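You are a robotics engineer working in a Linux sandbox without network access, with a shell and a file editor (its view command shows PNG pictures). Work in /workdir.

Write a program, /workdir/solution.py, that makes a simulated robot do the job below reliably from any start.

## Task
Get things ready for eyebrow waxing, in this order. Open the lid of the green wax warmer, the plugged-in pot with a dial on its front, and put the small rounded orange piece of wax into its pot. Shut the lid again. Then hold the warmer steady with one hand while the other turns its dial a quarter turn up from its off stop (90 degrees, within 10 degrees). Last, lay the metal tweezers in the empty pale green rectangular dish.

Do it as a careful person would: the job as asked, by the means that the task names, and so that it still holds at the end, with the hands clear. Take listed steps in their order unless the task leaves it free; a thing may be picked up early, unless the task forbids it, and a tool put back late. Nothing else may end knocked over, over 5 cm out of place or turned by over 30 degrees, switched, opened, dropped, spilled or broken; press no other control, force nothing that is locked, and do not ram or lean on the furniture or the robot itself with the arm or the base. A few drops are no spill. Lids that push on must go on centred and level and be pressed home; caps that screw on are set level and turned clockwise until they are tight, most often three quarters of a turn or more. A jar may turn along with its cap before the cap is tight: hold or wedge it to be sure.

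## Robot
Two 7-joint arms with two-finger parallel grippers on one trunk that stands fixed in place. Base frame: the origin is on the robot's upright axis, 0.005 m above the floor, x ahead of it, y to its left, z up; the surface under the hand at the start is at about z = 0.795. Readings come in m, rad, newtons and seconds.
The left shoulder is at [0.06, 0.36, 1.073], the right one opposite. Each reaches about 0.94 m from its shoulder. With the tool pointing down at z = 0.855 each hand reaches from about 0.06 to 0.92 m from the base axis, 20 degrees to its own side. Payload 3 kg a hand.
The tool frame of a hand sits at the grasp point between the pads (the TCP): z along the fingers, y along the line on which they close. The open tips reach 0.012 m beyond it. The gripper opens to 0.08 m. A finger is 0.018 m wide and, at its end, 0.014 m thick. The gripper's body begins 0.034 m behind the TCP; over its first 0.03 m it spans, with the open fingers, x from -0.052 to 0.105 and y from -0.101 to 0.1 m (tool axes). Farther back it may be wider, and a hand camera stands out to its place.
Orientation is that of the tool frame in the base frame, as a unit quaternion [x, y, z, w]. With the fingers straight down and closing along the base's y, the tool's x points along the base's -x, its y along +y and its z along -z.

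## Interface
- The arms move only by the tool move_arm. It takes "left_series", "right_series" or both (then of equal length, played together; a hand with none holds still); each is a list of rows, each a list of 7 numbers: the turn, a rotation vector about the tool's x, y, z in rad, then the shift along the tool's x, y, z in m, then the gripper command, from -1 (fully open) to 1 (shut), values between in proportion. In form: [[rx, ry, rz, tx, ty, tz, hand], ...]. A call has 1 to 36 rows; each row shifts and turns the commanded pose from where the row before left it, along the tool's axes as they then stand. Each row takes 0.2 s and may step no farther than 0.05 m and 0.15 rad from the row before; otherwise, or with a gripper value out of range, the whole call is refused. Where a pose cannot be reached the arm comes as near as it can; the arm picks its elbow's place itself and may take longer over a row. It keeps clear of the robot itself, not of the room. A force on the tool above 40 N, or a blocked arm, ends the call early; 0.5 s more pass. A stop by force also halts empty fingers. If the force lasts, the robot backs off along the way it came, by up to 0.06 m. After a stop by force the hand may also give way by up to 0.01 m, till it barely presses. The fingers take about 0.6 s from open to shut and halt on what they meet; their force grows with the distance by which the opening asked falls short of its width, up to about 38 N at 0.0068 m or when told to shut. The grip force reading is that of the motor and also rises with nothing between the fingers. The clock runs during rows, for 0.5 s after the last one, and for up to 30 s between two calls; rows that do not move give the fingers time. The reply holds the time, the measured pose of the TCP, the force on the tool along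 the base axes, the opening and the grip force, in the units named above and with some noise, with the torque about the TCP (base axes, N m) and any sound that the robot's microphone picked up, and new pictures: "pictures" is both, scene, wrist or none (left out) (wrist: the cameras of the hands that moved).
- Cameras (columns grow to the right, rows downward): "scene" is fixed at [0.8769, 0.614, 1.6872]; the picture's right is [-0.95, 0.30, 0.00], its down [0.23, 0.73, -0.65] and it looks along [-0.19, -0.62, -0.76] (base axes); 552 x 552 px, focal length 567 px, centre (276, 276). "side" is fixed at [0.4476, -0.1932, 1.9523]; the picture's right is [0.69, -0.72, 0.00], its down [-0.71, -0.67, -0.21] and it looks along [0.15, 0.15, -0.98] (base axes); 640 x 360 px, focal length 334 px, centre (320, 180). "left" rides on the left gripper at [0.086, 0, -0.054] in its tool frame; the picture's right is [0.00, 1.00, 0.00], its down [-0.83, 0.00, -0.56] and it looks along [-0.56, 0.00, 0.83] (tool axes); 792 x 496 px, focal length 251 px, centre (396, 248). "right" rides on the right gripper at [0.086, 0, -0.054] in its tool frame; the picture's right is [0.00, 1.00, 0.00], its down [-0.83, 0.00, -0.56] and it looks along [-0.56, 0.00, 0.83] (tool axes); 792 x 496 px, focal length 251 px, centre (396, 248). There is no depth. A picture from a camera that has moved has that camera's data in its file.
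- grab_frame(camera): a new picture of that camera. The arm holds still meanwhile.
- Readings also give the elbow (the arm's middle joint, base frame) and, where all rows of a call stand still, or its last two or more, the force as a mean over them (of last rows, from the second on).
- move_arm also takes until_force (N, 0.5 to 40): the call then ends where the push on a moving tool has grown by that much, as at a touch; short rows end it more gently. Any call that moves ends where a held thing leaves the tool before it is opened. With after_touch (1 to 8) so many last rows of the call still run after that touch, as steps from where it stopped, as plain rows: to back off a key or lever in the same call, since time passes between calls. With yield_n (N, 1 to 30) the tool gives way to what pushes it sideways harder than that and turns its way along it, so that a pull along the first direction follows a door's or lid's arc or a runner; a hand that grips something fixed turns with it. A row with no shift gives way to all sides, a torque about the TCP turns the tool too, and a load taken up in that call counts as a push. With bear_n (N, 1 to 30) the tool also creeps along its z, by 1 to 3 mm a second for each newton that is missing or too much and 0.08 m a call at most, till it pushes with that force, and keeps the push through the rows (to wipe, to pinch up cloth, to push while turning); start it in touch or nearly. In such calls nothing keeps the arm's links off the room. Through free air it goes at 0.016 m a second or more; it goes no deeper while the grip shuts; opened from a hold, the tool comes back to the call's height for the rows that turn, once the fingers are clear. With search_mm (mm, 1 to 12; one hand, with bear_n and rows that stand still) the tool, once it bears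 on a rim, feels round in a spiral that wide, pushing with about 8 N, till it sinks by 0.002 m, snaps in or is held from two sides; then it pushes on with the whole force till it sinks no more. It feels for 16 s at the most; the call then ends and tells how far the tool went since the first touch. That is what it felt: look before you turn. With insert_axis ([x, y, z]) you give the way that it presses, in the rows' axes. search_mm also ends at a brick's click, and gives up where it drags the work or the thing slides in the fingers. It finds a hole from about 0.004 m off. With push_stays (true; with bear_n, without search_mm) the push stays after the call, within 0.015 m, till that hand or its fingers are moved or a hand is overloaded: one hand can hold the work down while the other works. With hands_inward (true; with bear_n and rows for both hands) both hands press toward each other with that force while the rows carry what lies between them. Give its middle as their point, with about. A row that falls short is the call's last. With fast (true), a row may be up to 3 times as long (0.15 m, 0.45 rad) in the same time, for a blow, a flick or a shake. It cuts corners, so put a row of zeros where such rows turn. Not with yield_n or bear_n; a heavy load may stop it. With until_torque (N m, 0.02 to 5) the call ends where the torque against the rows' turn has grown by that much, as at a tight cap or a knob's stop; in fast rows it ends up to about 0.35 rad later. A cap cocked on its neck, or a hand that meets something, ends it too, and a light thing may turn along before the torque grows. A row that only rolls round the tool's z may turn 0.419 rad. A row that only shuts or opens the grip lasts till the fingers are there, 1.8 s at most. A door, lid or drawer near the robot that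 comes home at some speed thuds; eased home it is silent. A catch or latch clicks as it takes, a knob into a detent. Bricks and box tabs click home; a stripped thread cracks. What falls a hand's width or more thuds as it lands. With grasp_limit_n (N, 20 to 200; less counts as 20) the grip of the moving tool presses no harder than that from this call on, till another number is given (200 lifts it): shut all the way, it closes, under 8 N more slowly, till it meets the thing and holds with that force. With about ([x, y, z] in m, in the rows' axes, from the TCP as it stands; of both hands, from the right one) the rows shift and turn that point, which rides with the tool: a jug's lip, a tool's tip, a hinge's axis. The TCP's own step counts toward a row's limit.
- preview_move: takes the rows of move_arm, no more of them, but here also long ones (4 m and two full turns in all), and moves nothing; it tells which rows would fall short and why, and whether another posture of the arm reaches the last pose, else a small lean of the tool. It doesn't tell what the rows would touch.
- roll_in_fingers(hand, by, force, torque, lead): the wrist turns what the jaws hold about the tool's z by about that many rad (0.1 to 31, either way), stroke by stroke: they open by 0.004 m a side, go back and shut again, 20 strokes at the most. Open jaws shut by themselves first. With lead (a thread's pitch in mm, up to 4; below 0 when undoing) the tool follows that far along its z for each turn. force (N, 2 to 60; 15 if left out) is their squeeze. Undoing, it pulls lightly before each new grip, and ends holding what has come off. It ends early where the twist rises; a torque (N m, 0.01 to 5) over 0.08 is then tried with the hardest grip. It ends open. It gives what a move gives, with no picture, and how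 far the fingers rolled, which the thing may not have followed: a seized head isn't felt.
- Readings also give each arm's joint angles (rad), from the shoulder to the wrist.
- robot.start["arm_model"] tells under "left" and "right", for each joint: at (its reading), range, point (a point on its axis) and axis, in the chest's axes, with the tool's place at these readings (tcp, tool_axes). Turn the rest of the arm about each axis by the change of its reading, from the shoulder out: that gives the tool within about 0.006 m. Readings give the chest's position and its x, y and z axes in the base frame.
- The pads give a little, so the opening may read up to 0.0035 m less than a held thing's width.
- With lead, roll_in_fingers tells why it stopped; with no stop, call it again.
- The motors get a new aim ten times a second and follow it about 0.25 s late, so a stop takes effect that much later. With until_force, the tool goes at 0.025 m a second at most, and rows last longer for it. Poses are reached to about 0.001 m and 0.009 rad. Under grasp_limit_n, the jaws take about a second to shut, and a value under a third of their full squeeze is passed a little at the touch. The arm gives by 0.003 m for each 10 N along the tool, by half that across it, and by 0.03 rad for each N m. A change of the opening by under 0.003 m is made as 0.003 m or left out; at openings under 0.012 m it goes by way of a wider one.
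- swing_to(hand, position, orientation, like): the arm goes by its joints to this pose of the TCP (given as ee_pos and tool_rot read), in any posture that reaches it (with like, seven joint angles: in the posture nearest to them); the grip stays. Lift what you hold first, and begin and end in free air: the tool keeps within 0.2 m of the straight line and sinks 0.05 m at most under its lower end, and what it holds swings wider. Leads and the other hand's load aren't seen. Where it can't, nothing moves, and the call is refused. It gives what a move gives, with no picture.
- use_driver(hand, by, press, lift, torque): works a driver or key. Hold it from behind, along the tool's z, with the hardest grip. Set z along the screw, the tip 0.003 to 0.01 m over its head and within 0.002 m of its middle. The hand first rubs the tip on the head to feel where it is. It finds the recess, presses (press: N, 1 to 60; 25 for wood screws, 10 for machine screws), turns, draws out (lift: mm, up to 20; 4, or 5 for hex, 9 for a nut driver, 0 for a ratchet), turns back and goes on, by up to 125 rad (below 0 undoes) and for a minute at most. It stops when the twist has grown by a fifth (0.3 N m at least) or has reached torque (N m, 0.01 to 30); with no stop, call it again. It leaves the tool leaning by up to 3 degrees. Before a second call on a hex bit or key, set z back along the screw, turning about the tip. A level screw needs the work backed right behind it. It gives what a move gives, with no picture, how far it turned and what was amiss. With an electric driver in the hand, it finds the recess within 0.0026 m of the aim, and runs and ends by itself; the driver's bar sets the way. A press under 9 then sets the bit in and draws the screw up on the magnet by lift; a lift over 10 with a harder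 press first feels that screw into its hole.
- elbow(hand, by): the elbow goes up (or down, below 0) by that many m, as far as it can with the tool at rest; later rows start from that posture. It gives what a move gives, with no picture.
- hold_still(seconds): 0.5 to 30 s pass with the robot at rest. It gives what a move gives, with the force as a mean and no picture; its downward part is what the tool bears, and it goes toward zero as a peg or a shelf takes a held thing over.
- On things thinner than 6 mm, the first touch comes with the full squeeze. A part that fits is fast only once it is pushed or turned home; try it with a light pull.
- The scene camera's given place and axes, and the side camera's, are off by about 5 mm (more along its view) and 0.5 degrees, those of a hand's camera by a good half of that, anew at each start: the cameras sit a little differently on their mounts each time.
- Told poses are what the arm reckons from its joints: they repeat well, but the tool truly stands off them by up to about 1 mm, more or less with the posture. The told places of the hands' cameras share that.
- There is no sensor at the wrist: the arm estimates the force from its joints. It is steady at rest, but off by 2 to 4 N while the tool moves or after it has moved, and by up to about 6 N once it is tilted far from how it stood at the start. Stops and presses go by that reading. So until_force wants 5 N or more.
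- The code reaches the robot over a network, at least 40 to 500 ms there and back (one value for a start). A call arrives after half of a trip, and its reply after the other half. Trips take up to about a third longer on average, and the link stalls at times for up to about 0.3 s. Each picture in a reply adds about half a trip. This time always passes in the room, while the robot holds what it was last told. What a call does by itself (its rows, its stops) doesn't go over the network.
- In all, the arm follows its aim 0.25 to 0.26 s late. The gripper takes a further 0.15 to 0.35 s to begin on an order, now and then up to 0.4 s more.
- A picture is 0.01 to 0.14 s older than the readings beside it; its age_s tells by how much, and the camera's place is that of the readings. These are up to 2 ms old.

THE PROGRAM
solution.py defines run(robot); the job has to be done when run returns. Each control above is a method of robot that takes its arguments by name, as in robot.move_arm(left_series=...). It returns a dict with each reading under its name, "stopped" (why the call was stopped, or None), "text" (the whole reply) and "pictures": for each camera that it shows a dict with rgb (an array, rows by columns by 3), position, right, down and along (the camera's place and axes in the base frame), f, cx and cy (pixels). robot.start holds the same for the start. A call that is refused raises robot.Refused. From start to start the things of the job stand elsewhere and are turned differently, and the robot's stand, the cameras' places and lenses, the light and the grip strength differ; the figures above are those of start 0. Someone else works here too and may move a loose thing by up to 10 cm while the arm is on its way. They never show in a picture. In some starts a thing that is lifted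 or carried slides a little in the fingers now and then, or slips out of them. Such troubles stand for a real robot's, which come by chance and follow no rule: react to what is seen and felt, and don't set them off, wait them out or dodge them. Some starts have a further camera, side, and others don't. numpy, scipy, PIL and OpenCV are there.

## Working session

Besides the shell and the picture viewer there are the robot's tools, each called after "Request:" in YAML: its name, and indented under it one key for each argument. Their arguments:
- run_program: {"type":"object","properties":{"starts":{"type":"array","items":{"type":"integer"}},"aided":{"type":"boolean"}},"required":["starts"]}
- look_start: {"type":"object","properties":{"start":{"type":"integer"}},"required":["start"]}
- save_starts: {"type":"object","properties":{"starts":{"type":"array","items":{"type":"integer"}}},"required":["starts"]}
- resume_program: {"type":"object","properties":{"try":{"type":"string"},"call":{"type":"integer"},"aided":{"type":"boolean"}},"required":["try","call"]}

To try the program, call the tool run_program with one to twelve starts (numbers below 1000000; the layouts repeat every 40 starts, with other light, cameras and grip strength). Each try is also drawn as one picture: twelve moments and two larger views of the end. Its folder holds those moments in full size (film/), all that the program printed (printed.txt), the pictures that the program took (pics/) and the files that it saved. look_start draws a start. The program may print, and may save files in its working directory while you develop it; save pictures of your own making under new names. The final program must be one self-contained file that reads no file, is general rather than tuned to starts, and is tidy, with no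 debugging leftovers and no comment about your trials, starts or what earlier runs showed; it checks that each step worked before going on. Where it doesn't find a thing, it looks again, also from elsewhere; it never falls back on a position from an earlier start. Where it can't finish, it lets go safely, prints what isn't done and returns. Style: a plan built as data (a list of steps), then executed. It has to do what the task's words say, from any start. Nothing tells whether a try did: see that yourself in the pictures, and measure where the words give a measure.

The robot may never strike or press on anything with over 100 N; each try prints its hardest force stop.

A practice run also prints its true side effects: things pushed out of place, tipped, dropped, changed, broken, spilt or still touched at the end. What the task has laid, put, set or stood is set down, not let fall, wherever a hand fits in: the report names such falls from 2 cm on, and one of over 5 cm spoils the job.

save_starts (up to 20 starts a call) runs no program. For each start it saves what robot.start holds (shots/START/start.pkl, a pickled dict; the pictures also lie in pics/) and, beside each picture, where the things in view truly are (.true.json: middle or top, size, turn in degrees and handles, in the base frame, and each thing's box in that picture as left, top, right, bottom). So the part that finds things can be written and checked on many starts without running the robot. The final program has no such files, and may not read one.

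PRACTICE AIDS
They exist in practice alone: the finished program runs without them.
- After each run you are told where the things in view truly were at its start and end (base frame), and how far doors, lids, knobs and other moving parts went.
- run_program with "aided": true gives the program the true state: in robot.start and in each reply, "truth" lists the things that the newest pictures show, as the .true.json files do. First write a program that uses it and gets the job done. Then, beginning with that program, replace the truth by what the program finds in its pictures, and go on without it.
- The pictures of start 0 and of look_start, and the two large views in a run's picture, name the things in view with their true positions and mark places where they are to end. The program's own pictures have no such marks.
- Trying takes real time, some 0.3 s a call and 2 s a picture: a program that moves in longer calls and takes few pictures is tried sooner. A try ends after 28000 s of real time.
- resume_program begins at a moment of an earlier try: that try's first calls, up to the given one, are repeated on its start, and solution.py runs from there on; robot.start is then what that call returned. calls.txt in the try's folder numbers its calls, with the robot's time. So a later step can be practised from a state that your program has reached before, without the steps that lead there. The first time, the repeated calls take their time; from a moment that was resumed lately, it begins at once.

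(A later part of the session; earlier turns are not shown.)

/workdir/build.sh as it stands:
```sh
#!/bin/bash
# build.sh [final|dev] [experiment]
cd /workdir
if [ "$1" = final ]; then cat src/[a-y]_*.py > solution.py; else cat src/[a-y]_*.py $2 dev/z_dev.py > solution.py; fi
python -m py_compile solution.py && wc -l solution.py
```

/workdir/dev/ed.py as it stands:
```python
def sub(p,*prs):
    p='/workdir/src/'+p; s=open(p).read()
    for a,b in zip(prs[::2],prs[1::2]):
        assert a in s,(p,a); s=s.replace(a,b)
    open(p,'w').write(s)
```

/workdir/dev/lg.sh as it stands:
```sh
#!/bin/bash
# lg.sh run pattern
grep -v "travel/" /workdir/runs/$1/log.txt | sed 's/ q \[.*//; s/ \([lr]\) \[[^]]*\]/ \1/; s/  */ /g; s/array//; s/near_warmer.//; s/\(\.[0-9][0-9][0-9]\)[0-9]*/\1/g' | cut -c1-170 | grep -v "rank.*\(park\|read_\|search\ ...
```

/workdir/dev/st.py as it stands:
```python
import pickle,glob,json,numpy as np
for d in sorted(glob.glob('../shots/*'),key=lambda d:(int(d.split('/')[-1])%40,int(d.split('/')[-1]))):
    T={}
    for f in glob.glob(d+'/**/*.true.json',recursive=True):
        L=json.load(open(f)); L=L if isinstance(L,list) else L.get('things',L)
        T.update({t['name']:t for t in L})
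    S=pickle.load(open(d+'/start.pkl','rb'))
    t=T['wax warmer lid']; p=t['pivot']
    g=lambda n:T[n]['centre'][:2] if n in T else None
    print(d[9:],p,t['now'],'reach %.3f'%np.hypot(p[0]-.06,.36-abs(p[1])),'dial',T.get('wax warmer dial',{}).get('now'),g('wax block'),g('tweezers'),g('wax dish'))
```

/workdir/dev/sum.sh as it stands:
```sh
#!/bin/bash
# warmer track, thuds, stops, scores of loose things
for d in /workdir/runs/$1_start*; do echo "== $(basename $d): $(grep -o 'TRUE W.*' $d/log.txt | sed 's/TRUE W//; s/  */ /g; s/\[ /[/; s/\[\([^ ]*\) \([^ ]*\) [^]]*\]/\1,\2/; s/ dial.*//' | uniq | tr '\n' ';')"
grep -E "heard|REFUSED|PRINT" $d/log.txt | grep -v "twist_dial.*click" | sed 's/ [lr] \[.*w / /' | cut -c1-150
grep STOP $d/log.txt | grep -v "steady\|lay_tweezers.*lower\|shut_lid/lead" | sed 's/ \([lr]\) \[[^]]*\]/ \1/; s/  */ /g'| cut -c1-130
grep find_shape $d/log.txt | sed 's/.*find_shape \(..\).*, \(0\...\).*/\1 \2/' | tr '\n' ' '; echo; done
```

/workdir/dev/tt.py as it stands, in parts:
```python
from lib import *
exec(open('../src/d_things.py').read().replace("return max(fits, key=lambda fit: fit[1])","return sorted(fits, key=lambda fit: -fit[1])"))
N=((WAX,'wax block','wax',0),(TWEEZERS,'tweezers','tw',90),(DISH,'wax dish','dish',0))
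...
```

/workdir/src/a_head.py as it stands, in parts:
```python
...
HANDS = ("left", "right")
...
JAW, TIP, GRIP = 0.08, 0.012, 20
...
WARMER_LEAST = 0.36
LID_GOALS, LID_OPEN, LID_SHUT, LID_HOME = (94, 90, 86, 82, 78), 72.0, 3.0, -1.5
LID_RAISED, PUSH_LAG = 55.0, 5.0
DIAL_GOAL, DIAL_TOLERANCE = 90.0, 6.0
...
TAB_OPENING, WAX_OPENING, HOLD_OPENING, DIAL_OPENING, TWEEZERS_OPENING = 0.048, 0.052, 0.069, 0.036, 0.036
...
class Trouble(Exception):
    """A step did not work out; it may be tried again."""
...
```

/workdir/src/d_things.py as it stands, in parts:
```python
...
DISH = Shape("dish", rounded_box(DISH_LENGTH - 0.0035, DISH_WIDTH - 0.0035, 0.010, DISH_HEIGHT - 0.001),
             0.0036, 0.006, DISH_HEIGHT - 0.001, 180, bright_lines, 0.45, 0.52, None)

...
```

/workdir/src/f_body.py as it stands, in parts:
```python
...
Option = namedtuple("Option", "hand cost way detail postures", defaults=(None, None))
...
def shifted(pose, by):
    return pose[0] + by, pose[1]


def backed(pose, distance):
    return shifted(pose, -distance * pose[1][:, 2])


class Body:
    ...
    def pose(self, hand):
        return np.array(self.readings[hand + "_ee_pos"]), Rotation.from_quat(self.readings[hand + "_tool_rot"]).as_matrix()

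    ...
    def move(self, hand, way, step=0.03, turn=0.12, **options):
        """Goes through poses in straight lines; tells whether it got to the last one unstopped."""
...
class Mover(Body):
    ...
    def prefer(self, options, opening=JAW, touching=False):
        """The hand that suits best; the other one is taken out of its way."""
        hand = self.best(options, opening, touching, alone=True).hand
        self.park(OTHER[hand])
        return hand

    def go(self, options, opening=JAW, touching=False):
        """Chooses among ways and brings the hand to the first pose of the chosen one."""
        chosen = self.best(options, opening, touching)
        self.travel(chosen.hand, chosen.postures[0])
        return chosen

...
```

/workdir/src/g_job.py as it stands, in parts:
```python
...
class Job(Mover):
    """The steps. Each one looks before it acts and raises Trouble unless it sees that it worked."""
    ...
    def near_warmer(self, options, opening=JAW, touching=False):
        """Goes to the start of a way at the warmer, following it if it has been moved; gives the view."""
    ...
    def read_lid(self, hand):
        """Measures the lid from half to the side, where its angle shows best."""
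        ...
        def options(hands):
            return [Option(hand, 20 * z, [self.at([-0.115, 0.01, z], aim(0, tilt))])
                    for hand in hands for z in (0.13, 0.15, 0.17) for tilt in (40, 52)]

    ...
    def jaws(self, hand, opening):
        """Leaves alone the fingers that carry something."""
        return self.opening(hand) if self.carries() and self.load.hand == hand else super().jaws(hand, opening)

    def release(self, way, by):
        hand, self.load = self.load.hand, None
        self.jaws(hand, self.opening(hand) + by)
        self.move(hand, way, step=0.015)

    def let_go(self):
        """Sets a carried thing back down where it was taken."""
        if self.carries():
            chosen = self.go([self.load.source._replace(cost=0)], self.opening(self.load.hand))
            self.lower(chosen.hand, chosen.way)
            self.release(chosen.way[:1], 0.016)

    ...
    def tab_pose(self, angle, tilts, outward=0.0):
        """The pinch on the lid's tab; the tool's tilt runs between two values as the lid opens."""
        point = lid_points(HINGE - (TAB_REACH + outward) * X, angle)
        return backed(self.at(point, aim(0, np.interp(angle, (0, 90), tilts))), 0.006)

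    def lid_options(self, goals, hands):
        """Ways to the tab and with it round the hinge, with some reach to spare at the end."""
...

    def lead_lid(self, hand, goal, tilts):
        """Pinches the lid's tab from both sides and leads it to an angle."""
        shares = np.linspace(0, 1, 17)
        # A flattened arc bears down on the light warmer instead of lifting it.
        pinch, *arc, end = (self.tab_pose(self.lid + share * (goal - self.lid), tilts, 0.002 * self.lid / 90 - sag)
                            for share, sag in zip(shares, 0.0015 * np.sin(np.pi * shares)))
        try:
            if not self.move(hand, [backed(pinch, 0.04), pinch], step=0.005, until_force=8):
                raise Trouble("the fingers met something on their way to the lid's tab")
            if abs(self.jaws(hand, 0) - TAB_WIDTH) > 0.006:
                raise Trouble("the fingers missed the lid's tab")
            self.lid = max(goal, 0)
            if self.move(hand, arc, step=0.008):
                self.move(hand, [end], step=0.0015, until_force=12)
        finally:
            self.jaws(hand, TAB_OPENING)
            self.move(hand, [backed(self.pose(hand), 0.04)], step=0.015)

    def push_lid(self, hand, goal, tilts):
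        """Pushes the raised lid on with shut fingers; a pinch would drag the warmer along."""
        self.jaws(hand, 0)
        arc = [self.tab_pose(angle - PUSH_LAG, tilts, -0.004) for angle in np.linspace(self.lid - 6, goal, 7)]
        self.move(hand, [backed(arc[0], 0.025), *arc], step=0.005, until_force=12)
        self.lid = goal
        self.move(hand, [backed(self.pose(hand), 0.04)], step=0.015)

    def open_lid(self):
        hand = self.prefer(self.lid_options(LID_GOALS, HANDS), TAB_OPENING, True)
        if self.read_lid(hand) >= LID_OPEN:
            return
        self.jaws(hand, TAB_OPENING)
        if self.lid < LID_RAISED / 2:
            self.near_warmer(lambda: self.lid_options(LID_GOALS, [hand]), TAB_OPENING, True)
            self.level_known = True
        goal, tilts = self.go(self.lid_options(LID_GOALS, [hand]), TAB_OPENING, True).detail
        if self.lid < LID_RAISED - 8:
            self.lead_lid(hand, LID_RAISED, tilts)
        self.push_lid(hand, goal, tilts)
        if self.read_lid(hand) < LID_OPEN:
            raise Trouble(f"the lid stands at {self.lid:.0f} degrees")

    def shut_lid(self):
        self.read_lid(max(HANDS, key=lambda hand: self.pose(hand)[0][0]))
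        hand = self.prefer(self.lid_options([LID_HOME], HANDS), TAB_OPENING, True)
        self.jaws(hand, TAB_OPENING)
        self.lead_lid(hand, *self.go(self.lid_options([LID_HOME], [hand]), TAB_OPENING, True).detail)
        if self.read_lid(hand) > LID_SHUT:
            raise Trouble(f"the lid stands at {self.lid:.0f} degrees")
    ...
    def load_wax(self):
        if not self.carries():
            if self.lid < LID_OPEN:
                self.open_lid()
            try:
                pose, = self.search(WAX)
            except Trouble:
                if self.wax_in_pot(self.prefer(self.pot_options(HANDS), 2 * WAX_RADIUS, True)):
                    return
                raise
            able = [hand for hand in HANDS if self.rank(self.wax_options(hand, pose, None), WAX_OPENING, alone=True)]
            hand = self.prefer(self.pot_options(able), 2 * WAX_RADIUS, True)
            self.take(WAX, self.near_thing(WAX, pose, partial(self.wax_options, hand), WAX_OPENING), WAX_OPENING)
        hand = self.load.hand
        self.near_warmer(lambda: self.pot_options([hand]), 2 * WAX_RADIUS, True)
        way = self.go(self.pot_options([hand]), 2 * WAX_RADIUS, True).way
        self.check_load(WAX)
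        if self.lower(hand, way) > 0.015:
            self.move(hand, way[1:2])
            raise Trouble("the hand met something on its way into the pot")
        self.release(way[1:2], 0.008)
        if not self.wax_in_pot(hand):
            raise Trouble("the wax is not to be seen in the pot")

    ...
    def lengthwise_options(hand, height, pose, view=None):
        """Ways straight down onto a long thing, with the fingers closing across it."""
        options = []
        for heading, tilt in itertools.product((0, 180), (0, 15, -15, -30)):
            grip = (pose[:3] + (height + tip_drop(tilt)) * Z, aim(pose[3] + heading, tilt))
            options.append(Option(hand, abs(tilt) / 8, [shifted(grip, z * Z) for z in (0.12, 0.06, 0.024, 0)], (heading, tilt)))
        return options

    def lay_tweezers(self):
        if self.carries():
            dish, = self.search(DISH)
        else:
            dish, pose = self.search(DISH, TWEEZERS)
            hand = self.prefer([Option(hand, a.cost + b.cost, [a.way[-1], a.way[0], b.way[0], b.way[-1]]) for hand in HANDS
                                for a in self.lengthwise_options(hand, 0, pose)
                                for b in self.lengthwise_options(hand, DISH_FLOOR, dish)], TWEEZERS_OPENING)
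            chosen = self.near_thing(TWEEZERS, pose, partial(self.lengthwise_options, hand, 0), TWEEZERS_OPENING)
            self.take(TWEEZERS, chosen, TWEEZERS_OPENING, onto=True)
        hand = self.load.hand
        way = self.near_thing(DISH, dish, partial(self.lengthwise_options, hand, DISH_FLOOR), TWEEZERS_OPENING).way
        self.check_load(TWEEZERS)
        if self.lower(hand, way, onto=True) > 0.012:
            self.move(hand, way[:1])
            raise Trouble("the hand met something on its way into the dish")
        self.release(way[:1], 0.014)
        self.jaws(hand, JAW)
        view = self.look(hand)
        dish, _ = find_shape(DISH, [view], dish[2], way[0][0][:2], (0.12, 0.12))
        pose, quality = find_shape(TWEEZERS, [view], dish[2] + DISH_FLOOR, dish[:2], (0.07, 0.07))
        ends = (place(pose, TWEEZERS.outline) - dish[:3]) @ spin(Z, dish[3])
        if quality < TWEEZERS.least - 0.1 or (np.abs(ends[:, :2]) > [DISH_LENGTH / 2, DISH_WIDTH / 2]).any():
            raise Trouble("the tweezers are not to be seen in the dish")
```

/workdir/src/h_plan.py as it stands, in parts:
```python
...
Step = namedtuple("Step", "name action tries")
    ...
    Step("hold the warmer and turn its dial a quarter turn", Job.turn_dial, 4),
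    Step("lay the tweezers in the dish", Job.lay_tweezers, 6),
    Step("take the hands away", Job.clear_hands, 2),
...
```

```bash
cd /workdir/dev && cat ed.py && PYTHONPATH=. python - <<'E'
from ed import sub
sub('../src/g_job.py',
'''    def lead_lid(self, hand, goal, tilts):
        """Pinches the lid's tab from both sides and leads it to an angle."""
        shares = np.linspace(0, 1, 17)
        # A flattened arc bears down on the light warmer instead of lifting it.
        pinch, *arc, end = (self.tab_pose(self.lid + share * (goal - self.lid), tilts, 0.002 * self.lid / 90 - sag)
                            for share, sag in zip(shares, 0.0015 * np.sin(np.pi * shares)))
''','''    def lead_lid(self, hand, goal, tilts, draw=0.0):
        """Pinches the lid's tab and leads it to an angle, drawing the warmer that much nearer."""
        shares = np.linspace(0, 1, 17)
        # A flattened arc bears down on the light warmer instead of lifting it.
        poses = [self.tab_pose(self.lid + share * (goal - self.lid), tilts, 0.002 * self.lid / 90 - sag)
                 for share, sag in zip(shares, 0.0015 * np.sin(np.pi * shares))]
        pinch, *arc = (shifted(pose, -draw * min(4 * share, 1) * X) for pose, share in zip(poses, shares))
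''',
'''            if self.move(hand, arc, step=0.008):
                self.move(hand, [end], step=0.0015, until_force=12)
''','''            if self.move(hand, arc[:-2], step=0.008):
                self.move(hand, arc[-2:], step=0.0015, until_force=12)
''',
'''        if self.read_lid(hand) >= LID_OPEN:
            return
        self.jaws(hand, TAB_OPENING)
        if self.lid < LID_RAISED / 2:
            self.near_warmer(lambda: self.lid_options(LID_GOALS, [hand]), TAB_OPENING, True)
            self.level_known = True
        goal, tilts = self.go(self.lid_options(LID_GOALS, [hand]), TAB_OPENING, True).detail
        if self.lid < LID_RAISED - 8:
            self.lead_lid(hand, LID_RAISED, tilts)
        self.push_lid(hand, goal, tilts)
        if self.read_lid(hand) < LID_OPEN:
            raise Trouble(f"the lid stands at {self.lid:.0f} degrees")

    def shut_lid(self):
        self.read_lid(max(HANDS, key=lambda hand: self.pose(hand)[0][0]))
        hand = self.prefer(self.lid_options([LID_HOME], HANDS), TAB_OPENING, True)
        self.jaws(hand, TAB_OPENING)
        self.lead_lid(hand, *self.go(self.lid_options([LID_HOME], [hand]), TAB_OPENING, True).detail)
''','''        if self.read_lid(hand) < LID_RAISED - 10:
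            self.lift_lid(hand)
        if self.lid < LID_OPEN:
            self.push_lid(hand, *self.near_tab(hand, LID_GOALS))
            if self.read_lid(hand) < LID_OPEN:
                raise Trouble(f"the lid stands at {self.lid:.0f} degrees")

    def shut_lid(self):
        if self.read_lid(max(HANDS, key=lambda hand: self.pose(hand)[0][0])) <= LID_SHUT:
            return
        hand = self.prefer(self.lid_options([LID_HOME], HANDS), TAB_OPENING, True)
        self.lead_lid(hand, *self.near_tab(hand, [LID_HOME]))
''',
'''    def lead_lid(self''','''    def near_tab(self, hand, goals):
        """Brings the hand before the tab; gives the first goal in reach and the tilts for it."""
        self.jaws(hand, TAB_OPENING)
        return self.go(self.lid_options(goals, [hand]), TAB_OPENING, True).detail

    def lead_lid(self''',
'''    def push_lid(self''','''    def lift_lid(self, hand):
        """Raises the lid by its tab. A warmer that stands too far off to open wide is drawn nearer."""
        if self.lid < LID_RAISED / 2:
            self.jaws(hand, TAB_OPENING)
            self.near_warmer(lambda: self.lid_options(LID_GOALS, [hand]), TAB_OPENING, True)
            self.level_known = True
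        goal, tilts = self.near_tab(hand, LID_GOALS)
        self.lead_lid(hand, LID_RAISED, tilts, 0.004 * max(LID_WIDE - goal, 0))
        if self.read_lid(hand) < LID_RAISED - 10:
            raise Trouble("the lid did not follow the fingers")

    def push_lid(self''',
'''            finally:
                self.move(hold.hand, hold.way[1:], step=0.015)
''','''            finally:
                self.jaws(hold.hand, JAW)
                self.move(hold.hand, [shifted(backed(self.pose(hold.hand), 0.012), 0.004 * Z), backed(hold.way[1], 0.012)], step=0.005)
''',
'''            options.append(Option(hand, abs(tilt) / 8, [shifted(grip, z * Z) for z in (0.12, 0.06, 0.024, 0)], (heading, tilt)))
''','''            way = [backed(grip, 0.135), *(shifted(grip, z * Z) for z in (0.06, 0.024, 0))]
            options.append(Option(hand, abs(tilt) / 8, way, (heading, tilt)))
''',
'''        self.release(way[:1], 0.014)''','''        self.release(way[1::-1], 0.014)''',
'''            self.move(hand, way[:1])
            raise Trouble("the hand met something on its way into the dish")''','''            self.move(hand, way[1:2])
            raise Trouble("the hand met something on its way into the dish")''',
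'''dish[2], way[0][0][:2], (0.12, 0.12))''','''dish[2], way[-1][0][:2], (0.12, 0.12))''',
'''self.release(chosen.way[:1], 0.016)''','''self.release(chosen.way[1:2], 0.016)''',
)
sub('../src/a_head.py','''LID_GOALS, LID_OPEN, LID_SHUT, LID_HOME = (94, 90, 86, 82, 78), 72.0, 3.0, -1.5
LID_RAISED, PUSH_LAG = 55.0, 5.0''','''LID_GOALS, LID_WIDE, LID_OPEN, LID_RAISED = (94, 90, 86, 82, 78, 74), 82.0, 72.0, 55.0
LID_SHUT, LID_HOME, PUSH_LAG = 2.0, -1.5, 5.0''')
sub('../src/d_things.py','bright_lines, 0.45, 0.52','bright_lines, 0.45, 0.58')
E
grep -h -B1 -A0 "lid_angle" ../runs/01[3-6]*/log.txt | grep lid_angle | awk '$2<6{print $2}' | tr '\n' ' '; cat ../src/c_warmer.py
```

```text
def sub(p,*prs):
    p='/workdir/src/'+p; s=open(p).read()
    for a,b in zip(prs[::2],prs[1::2]):
        assert a in s,(p,a); s=s.replace(a,b)
    open(p,'w').write(s)
1.0 0.75 0.75 1.25 1.0 0.5 1.0 0.75 0.25 0.75 1.5 0.5 0.5 1.0 1.0 1.0 0.75 1.75 1.5 1.25 0.75 1.0 1.25 2.25 1.25 1.25 1.25 1.5 1.0 1.0 0.75 
# ---------------------------------------------------------------- finding the warmer

def lid_points(points, angle):
    """Points of the shut lid as they stand at an opening angle (or many), in the warmer's frame."""
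    return (np.asarray(points) - HINGE) @ np.swapaxes(spin(Y, angle), -1, -2) + HINGE


def dial_contrast(view, poses, blur):
    """How much greener and darker the dial is than the panel on both sides of it."""
    face = DIAL_FACE + [[0, 0.006, 0], [0, 0.004, -0.004], [0, 0, -0.005], [0.006, 0, DIAL_RADIUS]]
    panel = [[PANEL_X, DIAL_FACE[1] + y, z] for y, z in ((0.022, 0.04), (-0.024, 0.035), (0.01, 0.064))]
    colours = view.colours(place(poses, np.vstack([face, panel])), blur)
    change = (colours[:, 4:] - colours[:, :4].mean(1, keepdims=True)).min(1)
    return np.minimum(soft(change[:, 0], 0.1), soft(change[:, 1], 0.04))


def warmer_score(view, poses, blur):
    """How well warmer poses fit a view, from 0 to 1: dial, lamps, panel and the body's outline."""
    def steps(ends):
        return view.steps(place(poses, ends), blur)

    lamps = np.vstack([strokes(ring(lamp, LAMP_RADIUS, Z, Y, 6), closed=True) for lamp in LAMPS])
    knob = strokes(ring(DIAL_FACE, DIAL_RADIUS, Y, -Z, 12)[:7])
    corners = [[PANEL_X, y * PANEL_HALF, z] for y, z in ((-1, PANEL_HIGH), (-1, PANEL_LOW), (1, PANEL_LOW), (1, PANEL_HIGH))]
    panel = steps(strokes(corners, 5))
    eye = view.position - poses[0, :3]
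    outline = []
    for side, (low, high) in itertools.product((1, -1), zip(PROFILE, PROFILE[1:])):
        slope = (low[0] - high[0]) / (high[1] - low[1])
        cosine = np.clip((low[0] - slope * (eye[2] - low[1])) / np.hypot(*eye[:2]), -1, 1)
        out = spin(Z, bearing(eye) + side * np.degrees(np.arccos(cosine))) @ X
        outline.append(strokes([r * out + z * Z for r, z in (low, high)], 4))
    body = view.steps(np.vstack(outline) + poses[:, None, :3], blur)
    dark_or_lit = np.abs(soft(steps(lamps)[..., 0], 0.08).reshape(-1, 2, 6).mean(2))
    terms = [dial_contrast(view, poses, blur), dark_or_lit.mean(1),
             soft(steps(knob)[..., 1], 0.04).mean(1), soft(panel[:, 5:10, 0], 0.15).mean(1) / 2,
             soft(strength(panel), 0.15).mean(1) / 2, soft(strength(body), 0.15).mean(1) * 2]
    return sum(terms) / 6


def fit_warmer(views, pose, spread, blurs=(1.1, 0.9)):
    """Refines a warmer pose in the views that show its panel; gives the pose and its score."""
    def varied(changes):
        """Turns the warmer about its dial and raises it along the line of sight."""
        poses, dial = pose + changes, place(pose, DIAL_FACE)
        sight = views[0].position - dial
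        poses[:, :3] += dial + changes[:, :3] @ [X, Y, sight / sight[2]] - place(poses, [DIAL_FACE])[:, 0]
        return poses

    def score(changes):
        return np.mean([warmer_score(view, varied(changes), blur) for view in views], 0)

    views, quality = [view for view in views if view.sees(place(pose, [*LAMPS, DIAL_FACE])).all()], 0.0
    for blur in blurs if views else ():
        change, quality = climb(score, np.zeros(4), spread, 10, 140)
        pose, spread = varied(change[None])[0], np.minimum(spread, [0.002, 0.002, 0.003, 2])
    return pose, quality


def find_warmer(views, counter, around=None, level_known=False):
    """Tries the warmer at every green spot at dial height; gives the best pose and its score."""
    centre, reach, pitch = ((0.7, 0.0), (0.3, 0.5), 0.004) if around is None else (around[:2], (0.22, 0.16), 0.003)
    grid = level_grid(centre, reach, pitch, counter)
    poses = np.c_[grid.reshape(-1, 3), np.full(grid[..., 0].size, 0.0 if around is None else around[3])]
    height, count = (0.008, 30) if around is None else (0.003 * (not level_known), 6)
    guesses = []
    for view in views[-2:]:
        contrast = dial_contrast(view, poses, 1.0) * view.sees(place(poses, [DIAL_FACE]))[:, 0]
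        guesses += [fit_warmer([view], poses[i], [0.005, 0.003, 0, 9], [1.5]) for i in peaks(contrast.reshape(grid.shape[:2]), 9, count)]
    starts = [pose + [x, 0, 0, 0] for pose, _ in sorted(guesses, key=lambda fit: fit[1])[-3:] for x in (-0.011, 0, 0.011)]
    starts += [around] * (around is not None)
    return max((fit_warmer(views, start, [0.004, 0.003, height, 4]) for start in starts), key=lambda fit: fit[1])


def lid_angle(views, pose):
    """The lid's opening angle, by the outlines of its rim and its pale tab."""
    angles = np.arange(-2.0, 104.0, 0.25)
    rim = strokes(ring([0, 0, LID_Z], LID_RADIUS, X, Y, 36), closed=True)
    tab = strokes([[x, y * 0.0147, LID_Z] for x, y in ((-0.065, 1), (-0.0775, 1), (-0.0775, -1), (-0.065, -1))], 4)
    spots = [[x, y, LID_Z] for x, y in ((-0.071, 0.009), (-0.071, -0.009), (-0.052, 0.026), (-0.052, -0.026))]
    score = 0.0
    for view in views:
        for ends in (rim, tab):
            points = place(pose, lid_points(ends, angles))
            score += (soft(strength(view.steps(points, 1.2)), 0.1) * view.sees(points[:, ::2])).mean(1)
        colours = view.colours(place(pose, lid_points(spots, angles)))
        paler = (colours[:, :2] - colours[:, 2:]) @ [0, 1, -0.5]
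        score += 0.5 * soft(paler.min(1), 0.08)
    return float(angles[np.argmax(score)])


def dial_angle(view, pose):
    """How far the dial's red pointer stands clockwise from straight up, or None if it is not seen."""
    ticks = np.arange(-0.012, 0.0121, 0.0003)
    right, up = np.meshgrid(ticks, ticks)
    points = place(pose, DIAL_FACE + np.dstack([0 * up, -right, up]))
    face = np.hypot(right, up) < 0.0098
    red = view.colours(points, 0.7)[..., 1]
    red = red - np.median(red[face])
    if red[face].max() < 0.15 or not view.sees(points)[face].all():
        return None
    weight = np.maximum(red - 0.4 * red[face].max(), 0)[face]
    spots = np.c_[up[face], right[face]]
    line = np.linalg.eigh(np.cov(spots.T, aweights=weight))[1][:, 1]
    return float(bearing(line * np.sign(weight @ spots @ line)))
```

```bash
cd /workdir/dev && PYTHONPATH=. python - <<'E'
from ed import sub
sub('a_head.py','LID_SHUT, LID_HOME, PUSH_LAG = 2.0,','LID_SHUT, LID_HOME, PUSH_LAG = 3.0,')
sub('h_plan.py','''    Step("lay the tweezers''','''    Step("see that the lid has stayed shut", Job.shut_lid, 3),
    Step("lay the tweezers''')
E
cd .. && ./build.sh dev
```

```text
1296 solution.py
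```

Request:
run_program:
  starts: [54,103,104,108]
  aided: true

```text
start 54: the program ran to its end; ended at 358 s after 152 calls; force stops 0; side effects: none; picture: runs/018_start54/film.png
truly, at the start (base frame, m): wax warmer lid middle [0.891, 0.004, 0.916], turned to 8.1 degrees (shut 0.0, open 100.0); wax block middle [0.403, 0.172, 0.807], turned 152.0 degrees; wax warmer middle [0.886, 0.004, 0.847], turned -92.0 degrees; wax warmer dial middle [0.801, 0.016, 0.839], turned to 0.0 degrees (shut 0.0, open 140.0); tweezers middle [0.59, 0.01, 0.801], turned -110.0 degrees; wax dish middle [0.455, -0.33, 0.807], turned -157.0 degrees; dabber dish middle [0.661, -0.12, 0.888], slid to -0.0 (shut 0.0, open 0.004); makeup mirror head middle [0.903, -0.237, 1.03], turned to 0.0 degrees (shut 0.0, open 40.0); gel pot lid middle [0.658, -0.23, 0.825], turned -92.0 degrees; polish remover dabber middle [0.661, -0.12, 0.839], turned -92.0 degrees; first false fingernail middle [0.656, -0.298, 0.817], turned -92.0 degrees; second false fingernail middle [0.656, -0.314, 0.817], turned -92.0 degrees; gel polish pot middle [0.658, -0.23, 0.809], turned -92.0 degrees; third false fingernail middle [0.655, -0.33, 0.817], turned -92.0 degrees; fourth false fingernail middle [0.655, -0.346, 0.817], turned -92.0 degrees; first false fingernail middle [0.706, -0.299, 0.817], turned -92.0 degrees
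truly, at the end (base frame, m): wax warmer lid middle [0.871, 0.003, 0.906], turned to -0.0 degrees (shut 0.0, open 100.0); wax block middle [42.58, 16.403, -99.993], turned 88.0 degrees; wax warmer middle [0.868, 0.003, 0.847], turned -90.0 degrees; wax warmer dial middle [0.782, 0.013, 0.839], turned to 88.1 degrees (shut 0.0, open 140.0); tweezers middle [0.455, -0.33, 0.805], turned -68.0 degrees; wax dish middle [0.455, -0.33, 0.807], turned -157.0 degrees; fan timer dial middle [0.235, -0.701, 1.193], turned to 0.0 degrees (shut 0.0, open 270.0); spare toothbrush head middle [0.667, 0.435, 0.836], turned -92.0 degrees; spare toothbrush head middle [0.668, 0.465, 0.836], turned -92.0 degrees
truly, parts that move: wax warmer lid turns from 0 (shut) to 100 (open) degrees: 8.1 at the start, -0 to 85.2 on the way, -0 at the end; wax warmer dial turns from 0 (shut) to 140 (open) degrees: 0 at the start, 0 to 88.1 on the way, 88.1 at the end; dabber dish slides from 0 (shut) to 4 (open) mm: -0 at the start, -0 to -0 on the way, -0 at the end; makeup mirror head turns from 0 (shut) to 40 (open) degrees: 0 at the start, 0 to 0 on the way, 0 at the end; mirror light button slides from 0 (shut) to 2 (open) mm: -0 at the start, -0 to -0 on the way, -0 at the end; roller set switch turns from -11 (shut) to 11 (open) degrees: -11 at the start, -11 to -11 on the way, -11 at the end; roller set lid turns from 0 (shut) to 92 (open) degrees: -0 at the start, -0 to -0 on the way, -0 at the end; fan timer dial turns from 0 (shut) to 270 (open) degrees: 0 at the start, 0 to 0 on the way, 0 at the end
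Done.

start 103: the program ran to its end; ended at 358 s after 153 calls; force stops 0; side effects: none; picture: runs/018_start103/film.png
truly, at the start (base frame, m): wax warmer lid middle [0.842, 0.111, 0.921], turned to 5.8 degrees (shut 0.0, open 100.0); wax block middle [0.45, -0.013, 0.814], turned -111.0 degrees; wax warmer middle [0.838, 0.11, 0.854], turned -84.0 degrees; wax warmer dial middle [0.752, 0.111, 0.846], turned to 0.0 degrees (shut 0.0, open 140.0); tweezers middle [0.616, 0.199, 0.808], turned 62.0 degrees; wax dish middle [0.428, -0.242, 0.814], turned -15.0 degrees; makeup mirror head middle [0.889, -0.126, 1.037], turned to 0.0 degrees (shut 0.0, open 40.0); dabber dish middle [0.633, -0.044, 0.895], slid to -0.0 (shut 0.0, open 0.004); hot roller middle [0.607, 0.39, 0.836], turned -84.0 degrees; gel pot lid middle [0.645, -0.153, 0.832], turned -84.0 degrees; hot roller middle [0.616, 0.31, 0.836], turned -84.0 degrees; hot roller middle [0.658, 0.355, 0.836], turned -84.0 degrees; first false fingernail middle [0.653, -0.221, 0.825], turned -84.0 degrees; second false fingernail middle [0.655, -0.237, 0.825], turned -84.0 degrees; third false fingernail middle [0.657, -0.253, 0.825], turned -84.0 degrees; hot roller middle [0.649, 0.435, 0.836], turned -84.0 degrees
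truly, at the end (base frame, m): wax warmer lid middle [0.843, 0.111, 0.914], turned to -0.0 degrees (shut 0.0, open 100.0); wax block middle [39.814, 22.206, -99.986], turned -117.0 degrees; wax warmer middle [0.84, 0.111, 0.854], turned -83.0 degrees; wax warmer dial middle [0.753, 0.11, 0.846], turned to 89.8 degrees (shut 0.0, open 140.0); tweezers middle [0.429, -0.242, 0.812], turned 74.0 degrees; wax dish middle [0.428, -0.242, 0.814], turned -15.0 degrees; fan timer dial middle [0.292, -0.679, 1.2], turned to 0.0 degrees (shut 0.0, open 270.0); spare toothbrush head middle [0.56, 0.506, 0.843], turned -84.0 degrees; spare toothbrush head middle [0.557, 0.536, 0.843], turned -84.0 degrees; hot roller middle [0.607, 0.39, 0.836], turned -84.0 degrees; hot roller middle [0.616, 0.31, 0.836], turned -84.0 degrees
truly, parts that move: wax warmer lid turns from 0 (shut) to 100 (open) degrees: 5.8 at the start, -0 to 85.3 on the way, -0 at the end; wax warmer dial turns from 0 (shut) to 140 (open) degrees: 0 at the start, 0 to 89.8 on the way, 89.8 at the end; makeup mirror head turns from 0 (shut) to 40 (open) degrees: 0 at the start, 0 to 0 on the way, 0 at the end; dabber dish slides from 0 (shut) to 4 (open) mm: -0 at the start, -0 to -0 on the way, -0 at the end; fan timer dial turns from 0 (shut) to 270 (open) degrees: 0 at the start, 0 to 0 on the way, 0 at the end; roller set switch turns from -11 (shut) to 11 (open) degrees: -11 at the start, -11 to -11 on the way, -11 at the end; roller set lid turns from 0 (shut) to 92 (open) degrees: -0 at the start, -0 to -0 on the way, -0 at the end; mirror light button slides from 0 (shut) to 2 (open) mm: -0 at the start, -0 to -0 on the way, -0 at the end
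Done.

start 104: the program ran to its end; ended at 301 s after 153 calls; force stops 0; side effects: none; picture: runs/018_start104/film.png
truly, at the start (base frame, m): wax warmer lid middle [0.817, -0.078, 0.924], turned to 17.3 degrees (shut 0.0, open 100.0); wax block middle [0.335, 0.065, 0.804], turned -92.0 degrees; wax warmer middle [0.809, -0.078, 0.844], turned -92.0 degrees; wax warmer dial middle [0.723, -0.064, 0.836], turned to 0.0 degrees (shut 0.0, open 140.0); tweezers middle [0.581, -0.015, 0.798], turned 8.0 degrees; wax dish middle [0.349, -0.449, 0.804], turned -77.0 degrees; makeup mirror head middle [0.822, -0.319, 1.027], turned to 0.0 degrees (shut 0.0, open 40.0); nail polish bottle middle [0.916, -0.354, 1.362], turned -89.0 degrees; nail polish bottle middle [0.92, -0.402, 1.362], turned -96.0 degrees; nail polish bottle middle [0.918, -0.449, 1.362], turned -95.0 degrees; dabber dish middle [0.582, -0.199, 0.885], slid to -0.0 (shut 0.0, open 0.004); hot roller middle [0.62, 0.154, 0.826], turned -92.0 degrees; nail polish bottle middle [0.915, -0.496, 1.362], turned -91.0 degrees; hot roller middle [0.623, 0.234, 0.826], turned -92.0 degrees; hot roller middle [0.668, 0.192, 0.826], turned -92.0 degrees; roller set lid middle [0.823, 0.212, 0.885], turned to -0.0 degrees (shut 0.0, open 92.0)
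truly, at the end (base frame, m): wax warmer lid middle [0.826, -0.085, 0.904], turned to -0.0 degrees (shut 0.0, open 100.0); wax block middle [42.715, 15.771, -99.996], turned -92.0 degrees; wax warmer middle [0.823, -0.085, 0.844], turned -90.0 degrees; wax warmer dial middle [0.737, -0.074, 0.836], turned to 91.8 degrees (shut 0.0, open 140.0); tweezers middle [0.346, -0.447, 0.802], turned 11.0 degrees; wax dish middle [0.347, -0.449, 0.804], turned -77.0 degrees; fifth false fingernail middle [0.572, -0.44, 0.815], turned -92.0 degrees; fourth false fingernail middle [0.573, -0.424, 0.815], turned -92.0 degrees; third false fingernail middle [0.573, -0.408, 0.815], turned -92.0 degrees; spare toothbrush head middle [0.596, 0.386, 0.833], turned -92.0 degrees; second false fingernail middle [0.574, -0.392, 0.815], turned -92.0 degrees; first false fingernail middle [0.575, -0.376, 0.815], turned -92.0 degrees; spare toothbrush head middle [0.595, 0.356, 0.833], turned -92.0 degrees; press-on nail stand middle [0.573, -0.408, 0.804], turned -92.0 degrees; gel pot lid middle [0.578, -0.308, 0.822], turned -92.0 degrees; dabber dish middle [0.582, -0.199, 0.885], slid to -0.0 (shut 0.0, open 0.004)
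truly, parts that move: wax warmer lid turns from 0 (shut) to 100 (open) degrees: 17.3 at the start, -0 to 81.5 on the way, -0 at the end; wax warmer dial turns from 0 (shut) to 140 (open) degrees: 0 at the start, 0 to 91.8 on the way, 91.8 at the end; makeup mirror head turns from 0 (shut) to 40 (open) degrees: 0 at the start, 0 to 0 on the way, 0 at the end; dabber dish slides from 0 (shut) to 4 (open) mm: -0 at the start, -0 to -0 on the way, -0 at the end; roller set lid turns from 0 (shut) to 92 (open) degrees: -0 at the start, -0 to -0 on the way, -0 at the end; mirror light button slides from 0 (shut) to 2 (open) mm: -0 at the start, -0 to -0 on the way, -0 at the end; roller set switch turns from -11 (shut) to 11 (open) degrees: -11 at the start, -11 to -11 on the way, -11 at the end; nail care drawer slides from 0 (shut) to 425 (open) mm: 0 at the start, 0 to 0 on the way, 0 at the end
Done.

start 108: the program ran to its end; ended at 121 s after 65 calls; force stops 0; side effects: none; picture: runs/018_start108/film.png
truly, at the start (base frame, m): wax warmer lid middle [0.876, 0.019, 0.937], turned to 20.0 degrees (shut 0.0, open 100.0); wax block middle [0.584, 0.142, 0.815], turned -177.0 degrees; wax warmer middle [0.867, 0.019, 0.855], turned -88.0 degrees; wax warmer dial middle [0.781, 0.026, 0.847], turned to 0.0 degrees (shut 0.0, open 140.0); tweezers middle [0.544, -0.054, 0.809], turned -118.0 degrees; wax dish middle [0.458, -0.4, 0.815], turned -58.0 degrees; dabber dish middle [0.65, -0.118, 0.896], slid to -0.0 (shut 0.0, open 0.004); makeup mirror head middle [0.898, -0.22, 1.038], turned to 0.0 degrees (shut 0.0, open 40.0); polish remover dabber middle [0.65, -0.118, 0.847], turned -88.0 degrees; gel pot lid middle [0.654, -0.228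, 0.833], turned -88.0 degrees; hot roller middle [0.661, 0.236, 0.837], turned -88.0 degrees; hot roller middle [0.659, 0.316, 0.837], turned -88.0 degrees; hot roller middle [0.707, 0.278, 0.837], turned -88.0 degrees; first false fingernail middle [0.656, -0.296, 0.825], turned -88.0 degrees; gel polish pot middle [0.654, -0.228, 0.817], turned -88.0 degrees; second false fingernail middle [0.656, -0.312, 0.825], turned -88.0 degrees
truly, at the end (base frame, m): wax warmer lid middle [0.876, 0.019, 0.937], turned to 20.0 degrees (shut 0.0, open 100.0); wax block middle [0.584, 0.142, 0.815], turned -177.0 degrees; wax warmer middle [0.867, 0.019, 0.855], turned -88.0 degrees; wax warmer dial middle [0.781, 0.026, 0.847], turned to 0.0 degrees (shut 0.0, open 140.0); tweezers middle [0.544, -0.054, 0.809], turned -118.0 degrees; wax dish middle [0.458, -0.4, 0.815], turned -58.0 degrees
truly, parts that move: wax warmer lid turns from 0 (shut) to 100 (open) degrees: 20 at the start, 20 to 20 on the way, 20 at the end; wax warmer dial turns from 0 (shut) to 140 (open) degrees: 0 at the start, 0 to 0 on the way, 0 at the end; dabber dish slides from 0 (shut) to 4 (open) mm: -0 at the start, -0 to -0 on the way, -0 at the end; makeup mirror head turns from 0 (shut) to 40 (open) degrees: 0 at the start, 0 to 0 on the way, 0 at the end; roller set switch turns from -11 (shut) to 11 (open) degrees: -11 at the start, -11 to -11 on the way, -11 at the end; roller set lid turns from 0 (shut) to 92 (open) degrees: -0 at the start, -0 to -0 on the way, -0 at the end; mirror light button slides from 0 (shut) to 2 (open) mm: -0 at the start, -0 to -0 on the way, -0 at the end; sanitizer box lid turns from 0 (shut) to 100 (open) degrees: -0 at the start, -0 to -0 on the way,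 -0 at the end
open the warmer's lid: the fingers missed the lid's tab
open the warmer's lid: the wax warmer is no longer where it was
open the warmer's lid: the fingers missed the lid's tab
open the warmer's lid: the wax warmer is no longer where it was
Not done: open the warmer's lid; put the wax into the pot; shut the lid; hold the warmer and turn its dial a quarter turn; see that the lid has stayed shut; lay the tweezers in the dish; take the hands away
```

```bash
cd /workdir/dev && ./lg.sh 018_start108 "." | head -50; ./sum.sh 018
```

```text
1 1.3 survey/move l F [ 0.7 -0.2 0.5] w 0.08
2 pic 0 left survey TRUE W [0.87 0.019 0.806 1.892] lid 20.0 dial 0.0
3 3.0 survey/move l F [ 0.1 -1.6 1.4] w 0.08
4 pic 1 left survey TRUE W [0.87 0.019 0.806 1.892] lid 20.0 dial 0.0
5 4.6 survey/move l F [-0.2 -2.3 -1. ] w 0.08
6 pic 2 left survey TRUE W [0.87 0.019 0.806 1.892] lid 20.0 dial 0.0
7 6.4 survey/move r F [-0.6 -1.1 0.5] w 0.08
8 pic 3 right survey TRUE W [0.87 0.019 0.806 1.892] lid 20.0 dial 0.0
9 8.1 survey/move r F [-0.1 -0.3 1. ] w 0.08
10 pic 4 right survey TRUE W [0.87 0.019 0.806 1.892] lid 20.0 dial 0.0
11 9.7 survey/move r F [-0.8 0.8 0.2] w 0.08
12 pic 5 right survey TRUE W [0.87 0.019 0.806 1.892] lid 20.0 dial 0.0
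 find_warmer (([0.867, 0.019, 0.808, 1.622]), 0.493) 2.8s
 find_warmer (([0.867, 0.021, 0.809, 2.671]), 0.501) 2.9s
 lid_angle 19.25 0.1s
 rank open_lid/prefer/best 72 88 left cost 1.22 (90, [52, 62]) crowd [0. 0.38 0. 0. ]
15 pic 6 left open_lid/read_lid/see_warmer TRUE W [0.87 0.019 0.806 1.892] lid 20.0 dial 0.0
 find_warmer (([0.87 , 0.019, 0.806, 1.503]), 0.568) 0.6s
 lid_angle 27.75 0.0s
16 27.5 open_lid/lift_lid/near_tab/jaws/jaws l [-118. 60.9 213.3] F [-1.5 -0.6 1.2] w 0.047
 rank open_lid/lift_lid/near_tab/go/best 36 7 left cost 3.86 (74, [42, 62]) crowd [0. 0.18 0.92 0. ]
19 34.4 open_lid/lift_lid/lead_lid/move l [-61.9 -0.3 171.6] F [ 1.7 -0.5 2.3] w 0.047
20 37.0 open_lid/lift_lid/lead_lid/jaws/jaws l [-61.9 -0.2 171.5] F [ 1.7 -0.5 2.2] w 0.0
21 38.6 open_lid/lift_lid/lead_lid/jaws/jaws l [-61.9 -0.2 171.5] F [ 1.6 -0.4 2.3] w 0.048
22 40.0 open_lid/lift_lid/lead_lid/move l [-90.8 -0.2 197.9] F [ 3.1 -0.5 -0.4] w 0.048
PRINT open the warmer's lid: the fingers missed the lid's tab
 rank open_lid/prefer/best 72 14 left cost 3.56 (74, [42, 62]) crowd [0. 0.18 0.92 0. ]
23 41.8 open_lid/read_lid/jaws/jaws l [-91.1 -0. 197.9] F [ 2.5 -1.2 -0.3] w 0.08
25 pic 7 left open_lid/read_lid/see_warmer TRUE W [0.87 0.019 0.806 1.892] lid 20.0 dial 0.0
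 find_warmer (([0.87 , 0.019, 0.806, 1.397]), 0.562) 0.6s
 lid_angle 27.25 0.0s
26 48.1 open_lid/lift_lid/jaws/jaws l [-114.3 61. 209.7] F [-0.6 -1.2 0.4] w 0.046
 rank open_lid/lift_lid/go/best 36 7 left cost 3.56 (74, [42, 62]) crowd [0. 0.17 0.83 0. ]
29 pic 8 left open_lid/lift_lid/see_warmer TRUE W [0.87 0.019 0.806 1.892] lid 20.0 dial 0.0
 find_warmer (([0.886, 0.033, 0.804, 7.274]), 0.302) 0.5s
PRINT open the warmer's lid: the wax warmer is no longer where it was
 rank survey/go/best 1 36 left cost 0.37 None crowd [0. 0. 0. 0. 0.]
31 58.4 survey/move l [-313.3 278.9 474.2] F [ 1.3 -0.7 0.1] w 0.046
32 pic 9 left survey TRUE W [0.87 0.019 0.806 1.892] lid 20.0 dial 0.0
33 60.0 survey/move l [-363.4 279.4 443.3] F [-0.4 -0.9 -1.3] w 0.046
34 pic 10 left survey TRUE W [0.87 0.019 0.806 1.892] lid 20.0 dial 0.0
35 61.6 survey/move l [-360.9 345.9 445. ] F [ 0.8 -1.3 0.8] w 0.046
36 pic 11 left survey TRUE W [0.87 0.019 0.806 1.892] lid 20.0 dial 0.0
 rank survey/go/best 1 36 right cost 0.25 None crowd [0. 0. 0. 0. 0.]
39 68.0 survey/move r [-327.8 -301. 474. ] F [-0.8 0. 1. ] w 0.08
40 pic 12 right survey TRUE W [0.87 0.019 0.806 1.892] lid 20.0 dial 0.0
41 70.3 survey/move r [-376. -298.7 444.6] F [-0.5 0.2 0.5] w 0.08
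42 pic 13 right survey TRUE W [0.87 0.019 0.806 1.892] lid 20.0 dial 0.0
43 72.0 survey/move r [-378.3 -365. 443.7] F [-0.7 0.1 0.1] w 0.08
44 pic 14 right survey TRUE W [0.87 0.019 0.806 1.892] lid 20.0 dial 0.0
== 018_start103:  0.841,0.11 lid 5.8; 0.842,0.11 lid 55.4; 0.842,0.11 lid 85.3; 0.843,0.111 lid -0.0;
PRINT Done.
wa 0.95 wa 0.97 wa 0.92 di 0.68 tw 0.84 tw 0.82 di 0.61 di 0.60 tw 0.79 
== 018_start104:  0.812,-0.078 lid 17.3; 0.814,-0.078 lid 53.2; 0.814,-0.078 lid 81.5; 0.823,-0.08 lid -0.0; 0.826,-0.084 lid -0.0; 0.826,-0.085 lid -0.0;
74 134.6 shut_lid/lead_lid/move 0.0295 heard: thud
PRINT Done.
wa 0.96 wa 0.96 wa 0.94 di 0.72 tw 0.82 tw 0.88 di 0.61 di 0.55 tw 0.82 
== 018_start108:  0.87,0.019 lid 20.0;
PRINT open the warmer's lid: the fingers missed the lid's tab
PRINT open the warmer's lid: the wax warmer is no longer where it was
PRINT open the warmer's lid: the fingers missed the lid's tab
PRINT open the warmer's lid: the wax warmer is no longer where it was
PRINT Not done: open the warmer's lid; put the wax into the pot; shut the lid; hold the warmer and turn its dial a quarter turn; see that the lid has 

== 018_start54:  0.889,0.004 lid 8.1; 0.872,0.003 lid 55.9; 0.872,0.003 lid 85.2; 0.868,0.003 lid -0.0; 0.869,0.002 lid -0.0; 0.871,0.003 lid -0.0;
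PRINT Done.
wa 0.97 wa 0.96 wa 0.87 di 0.73 tw 0.75 tw 0.74 di 0.69 di 0.67 tw 0.71 
```

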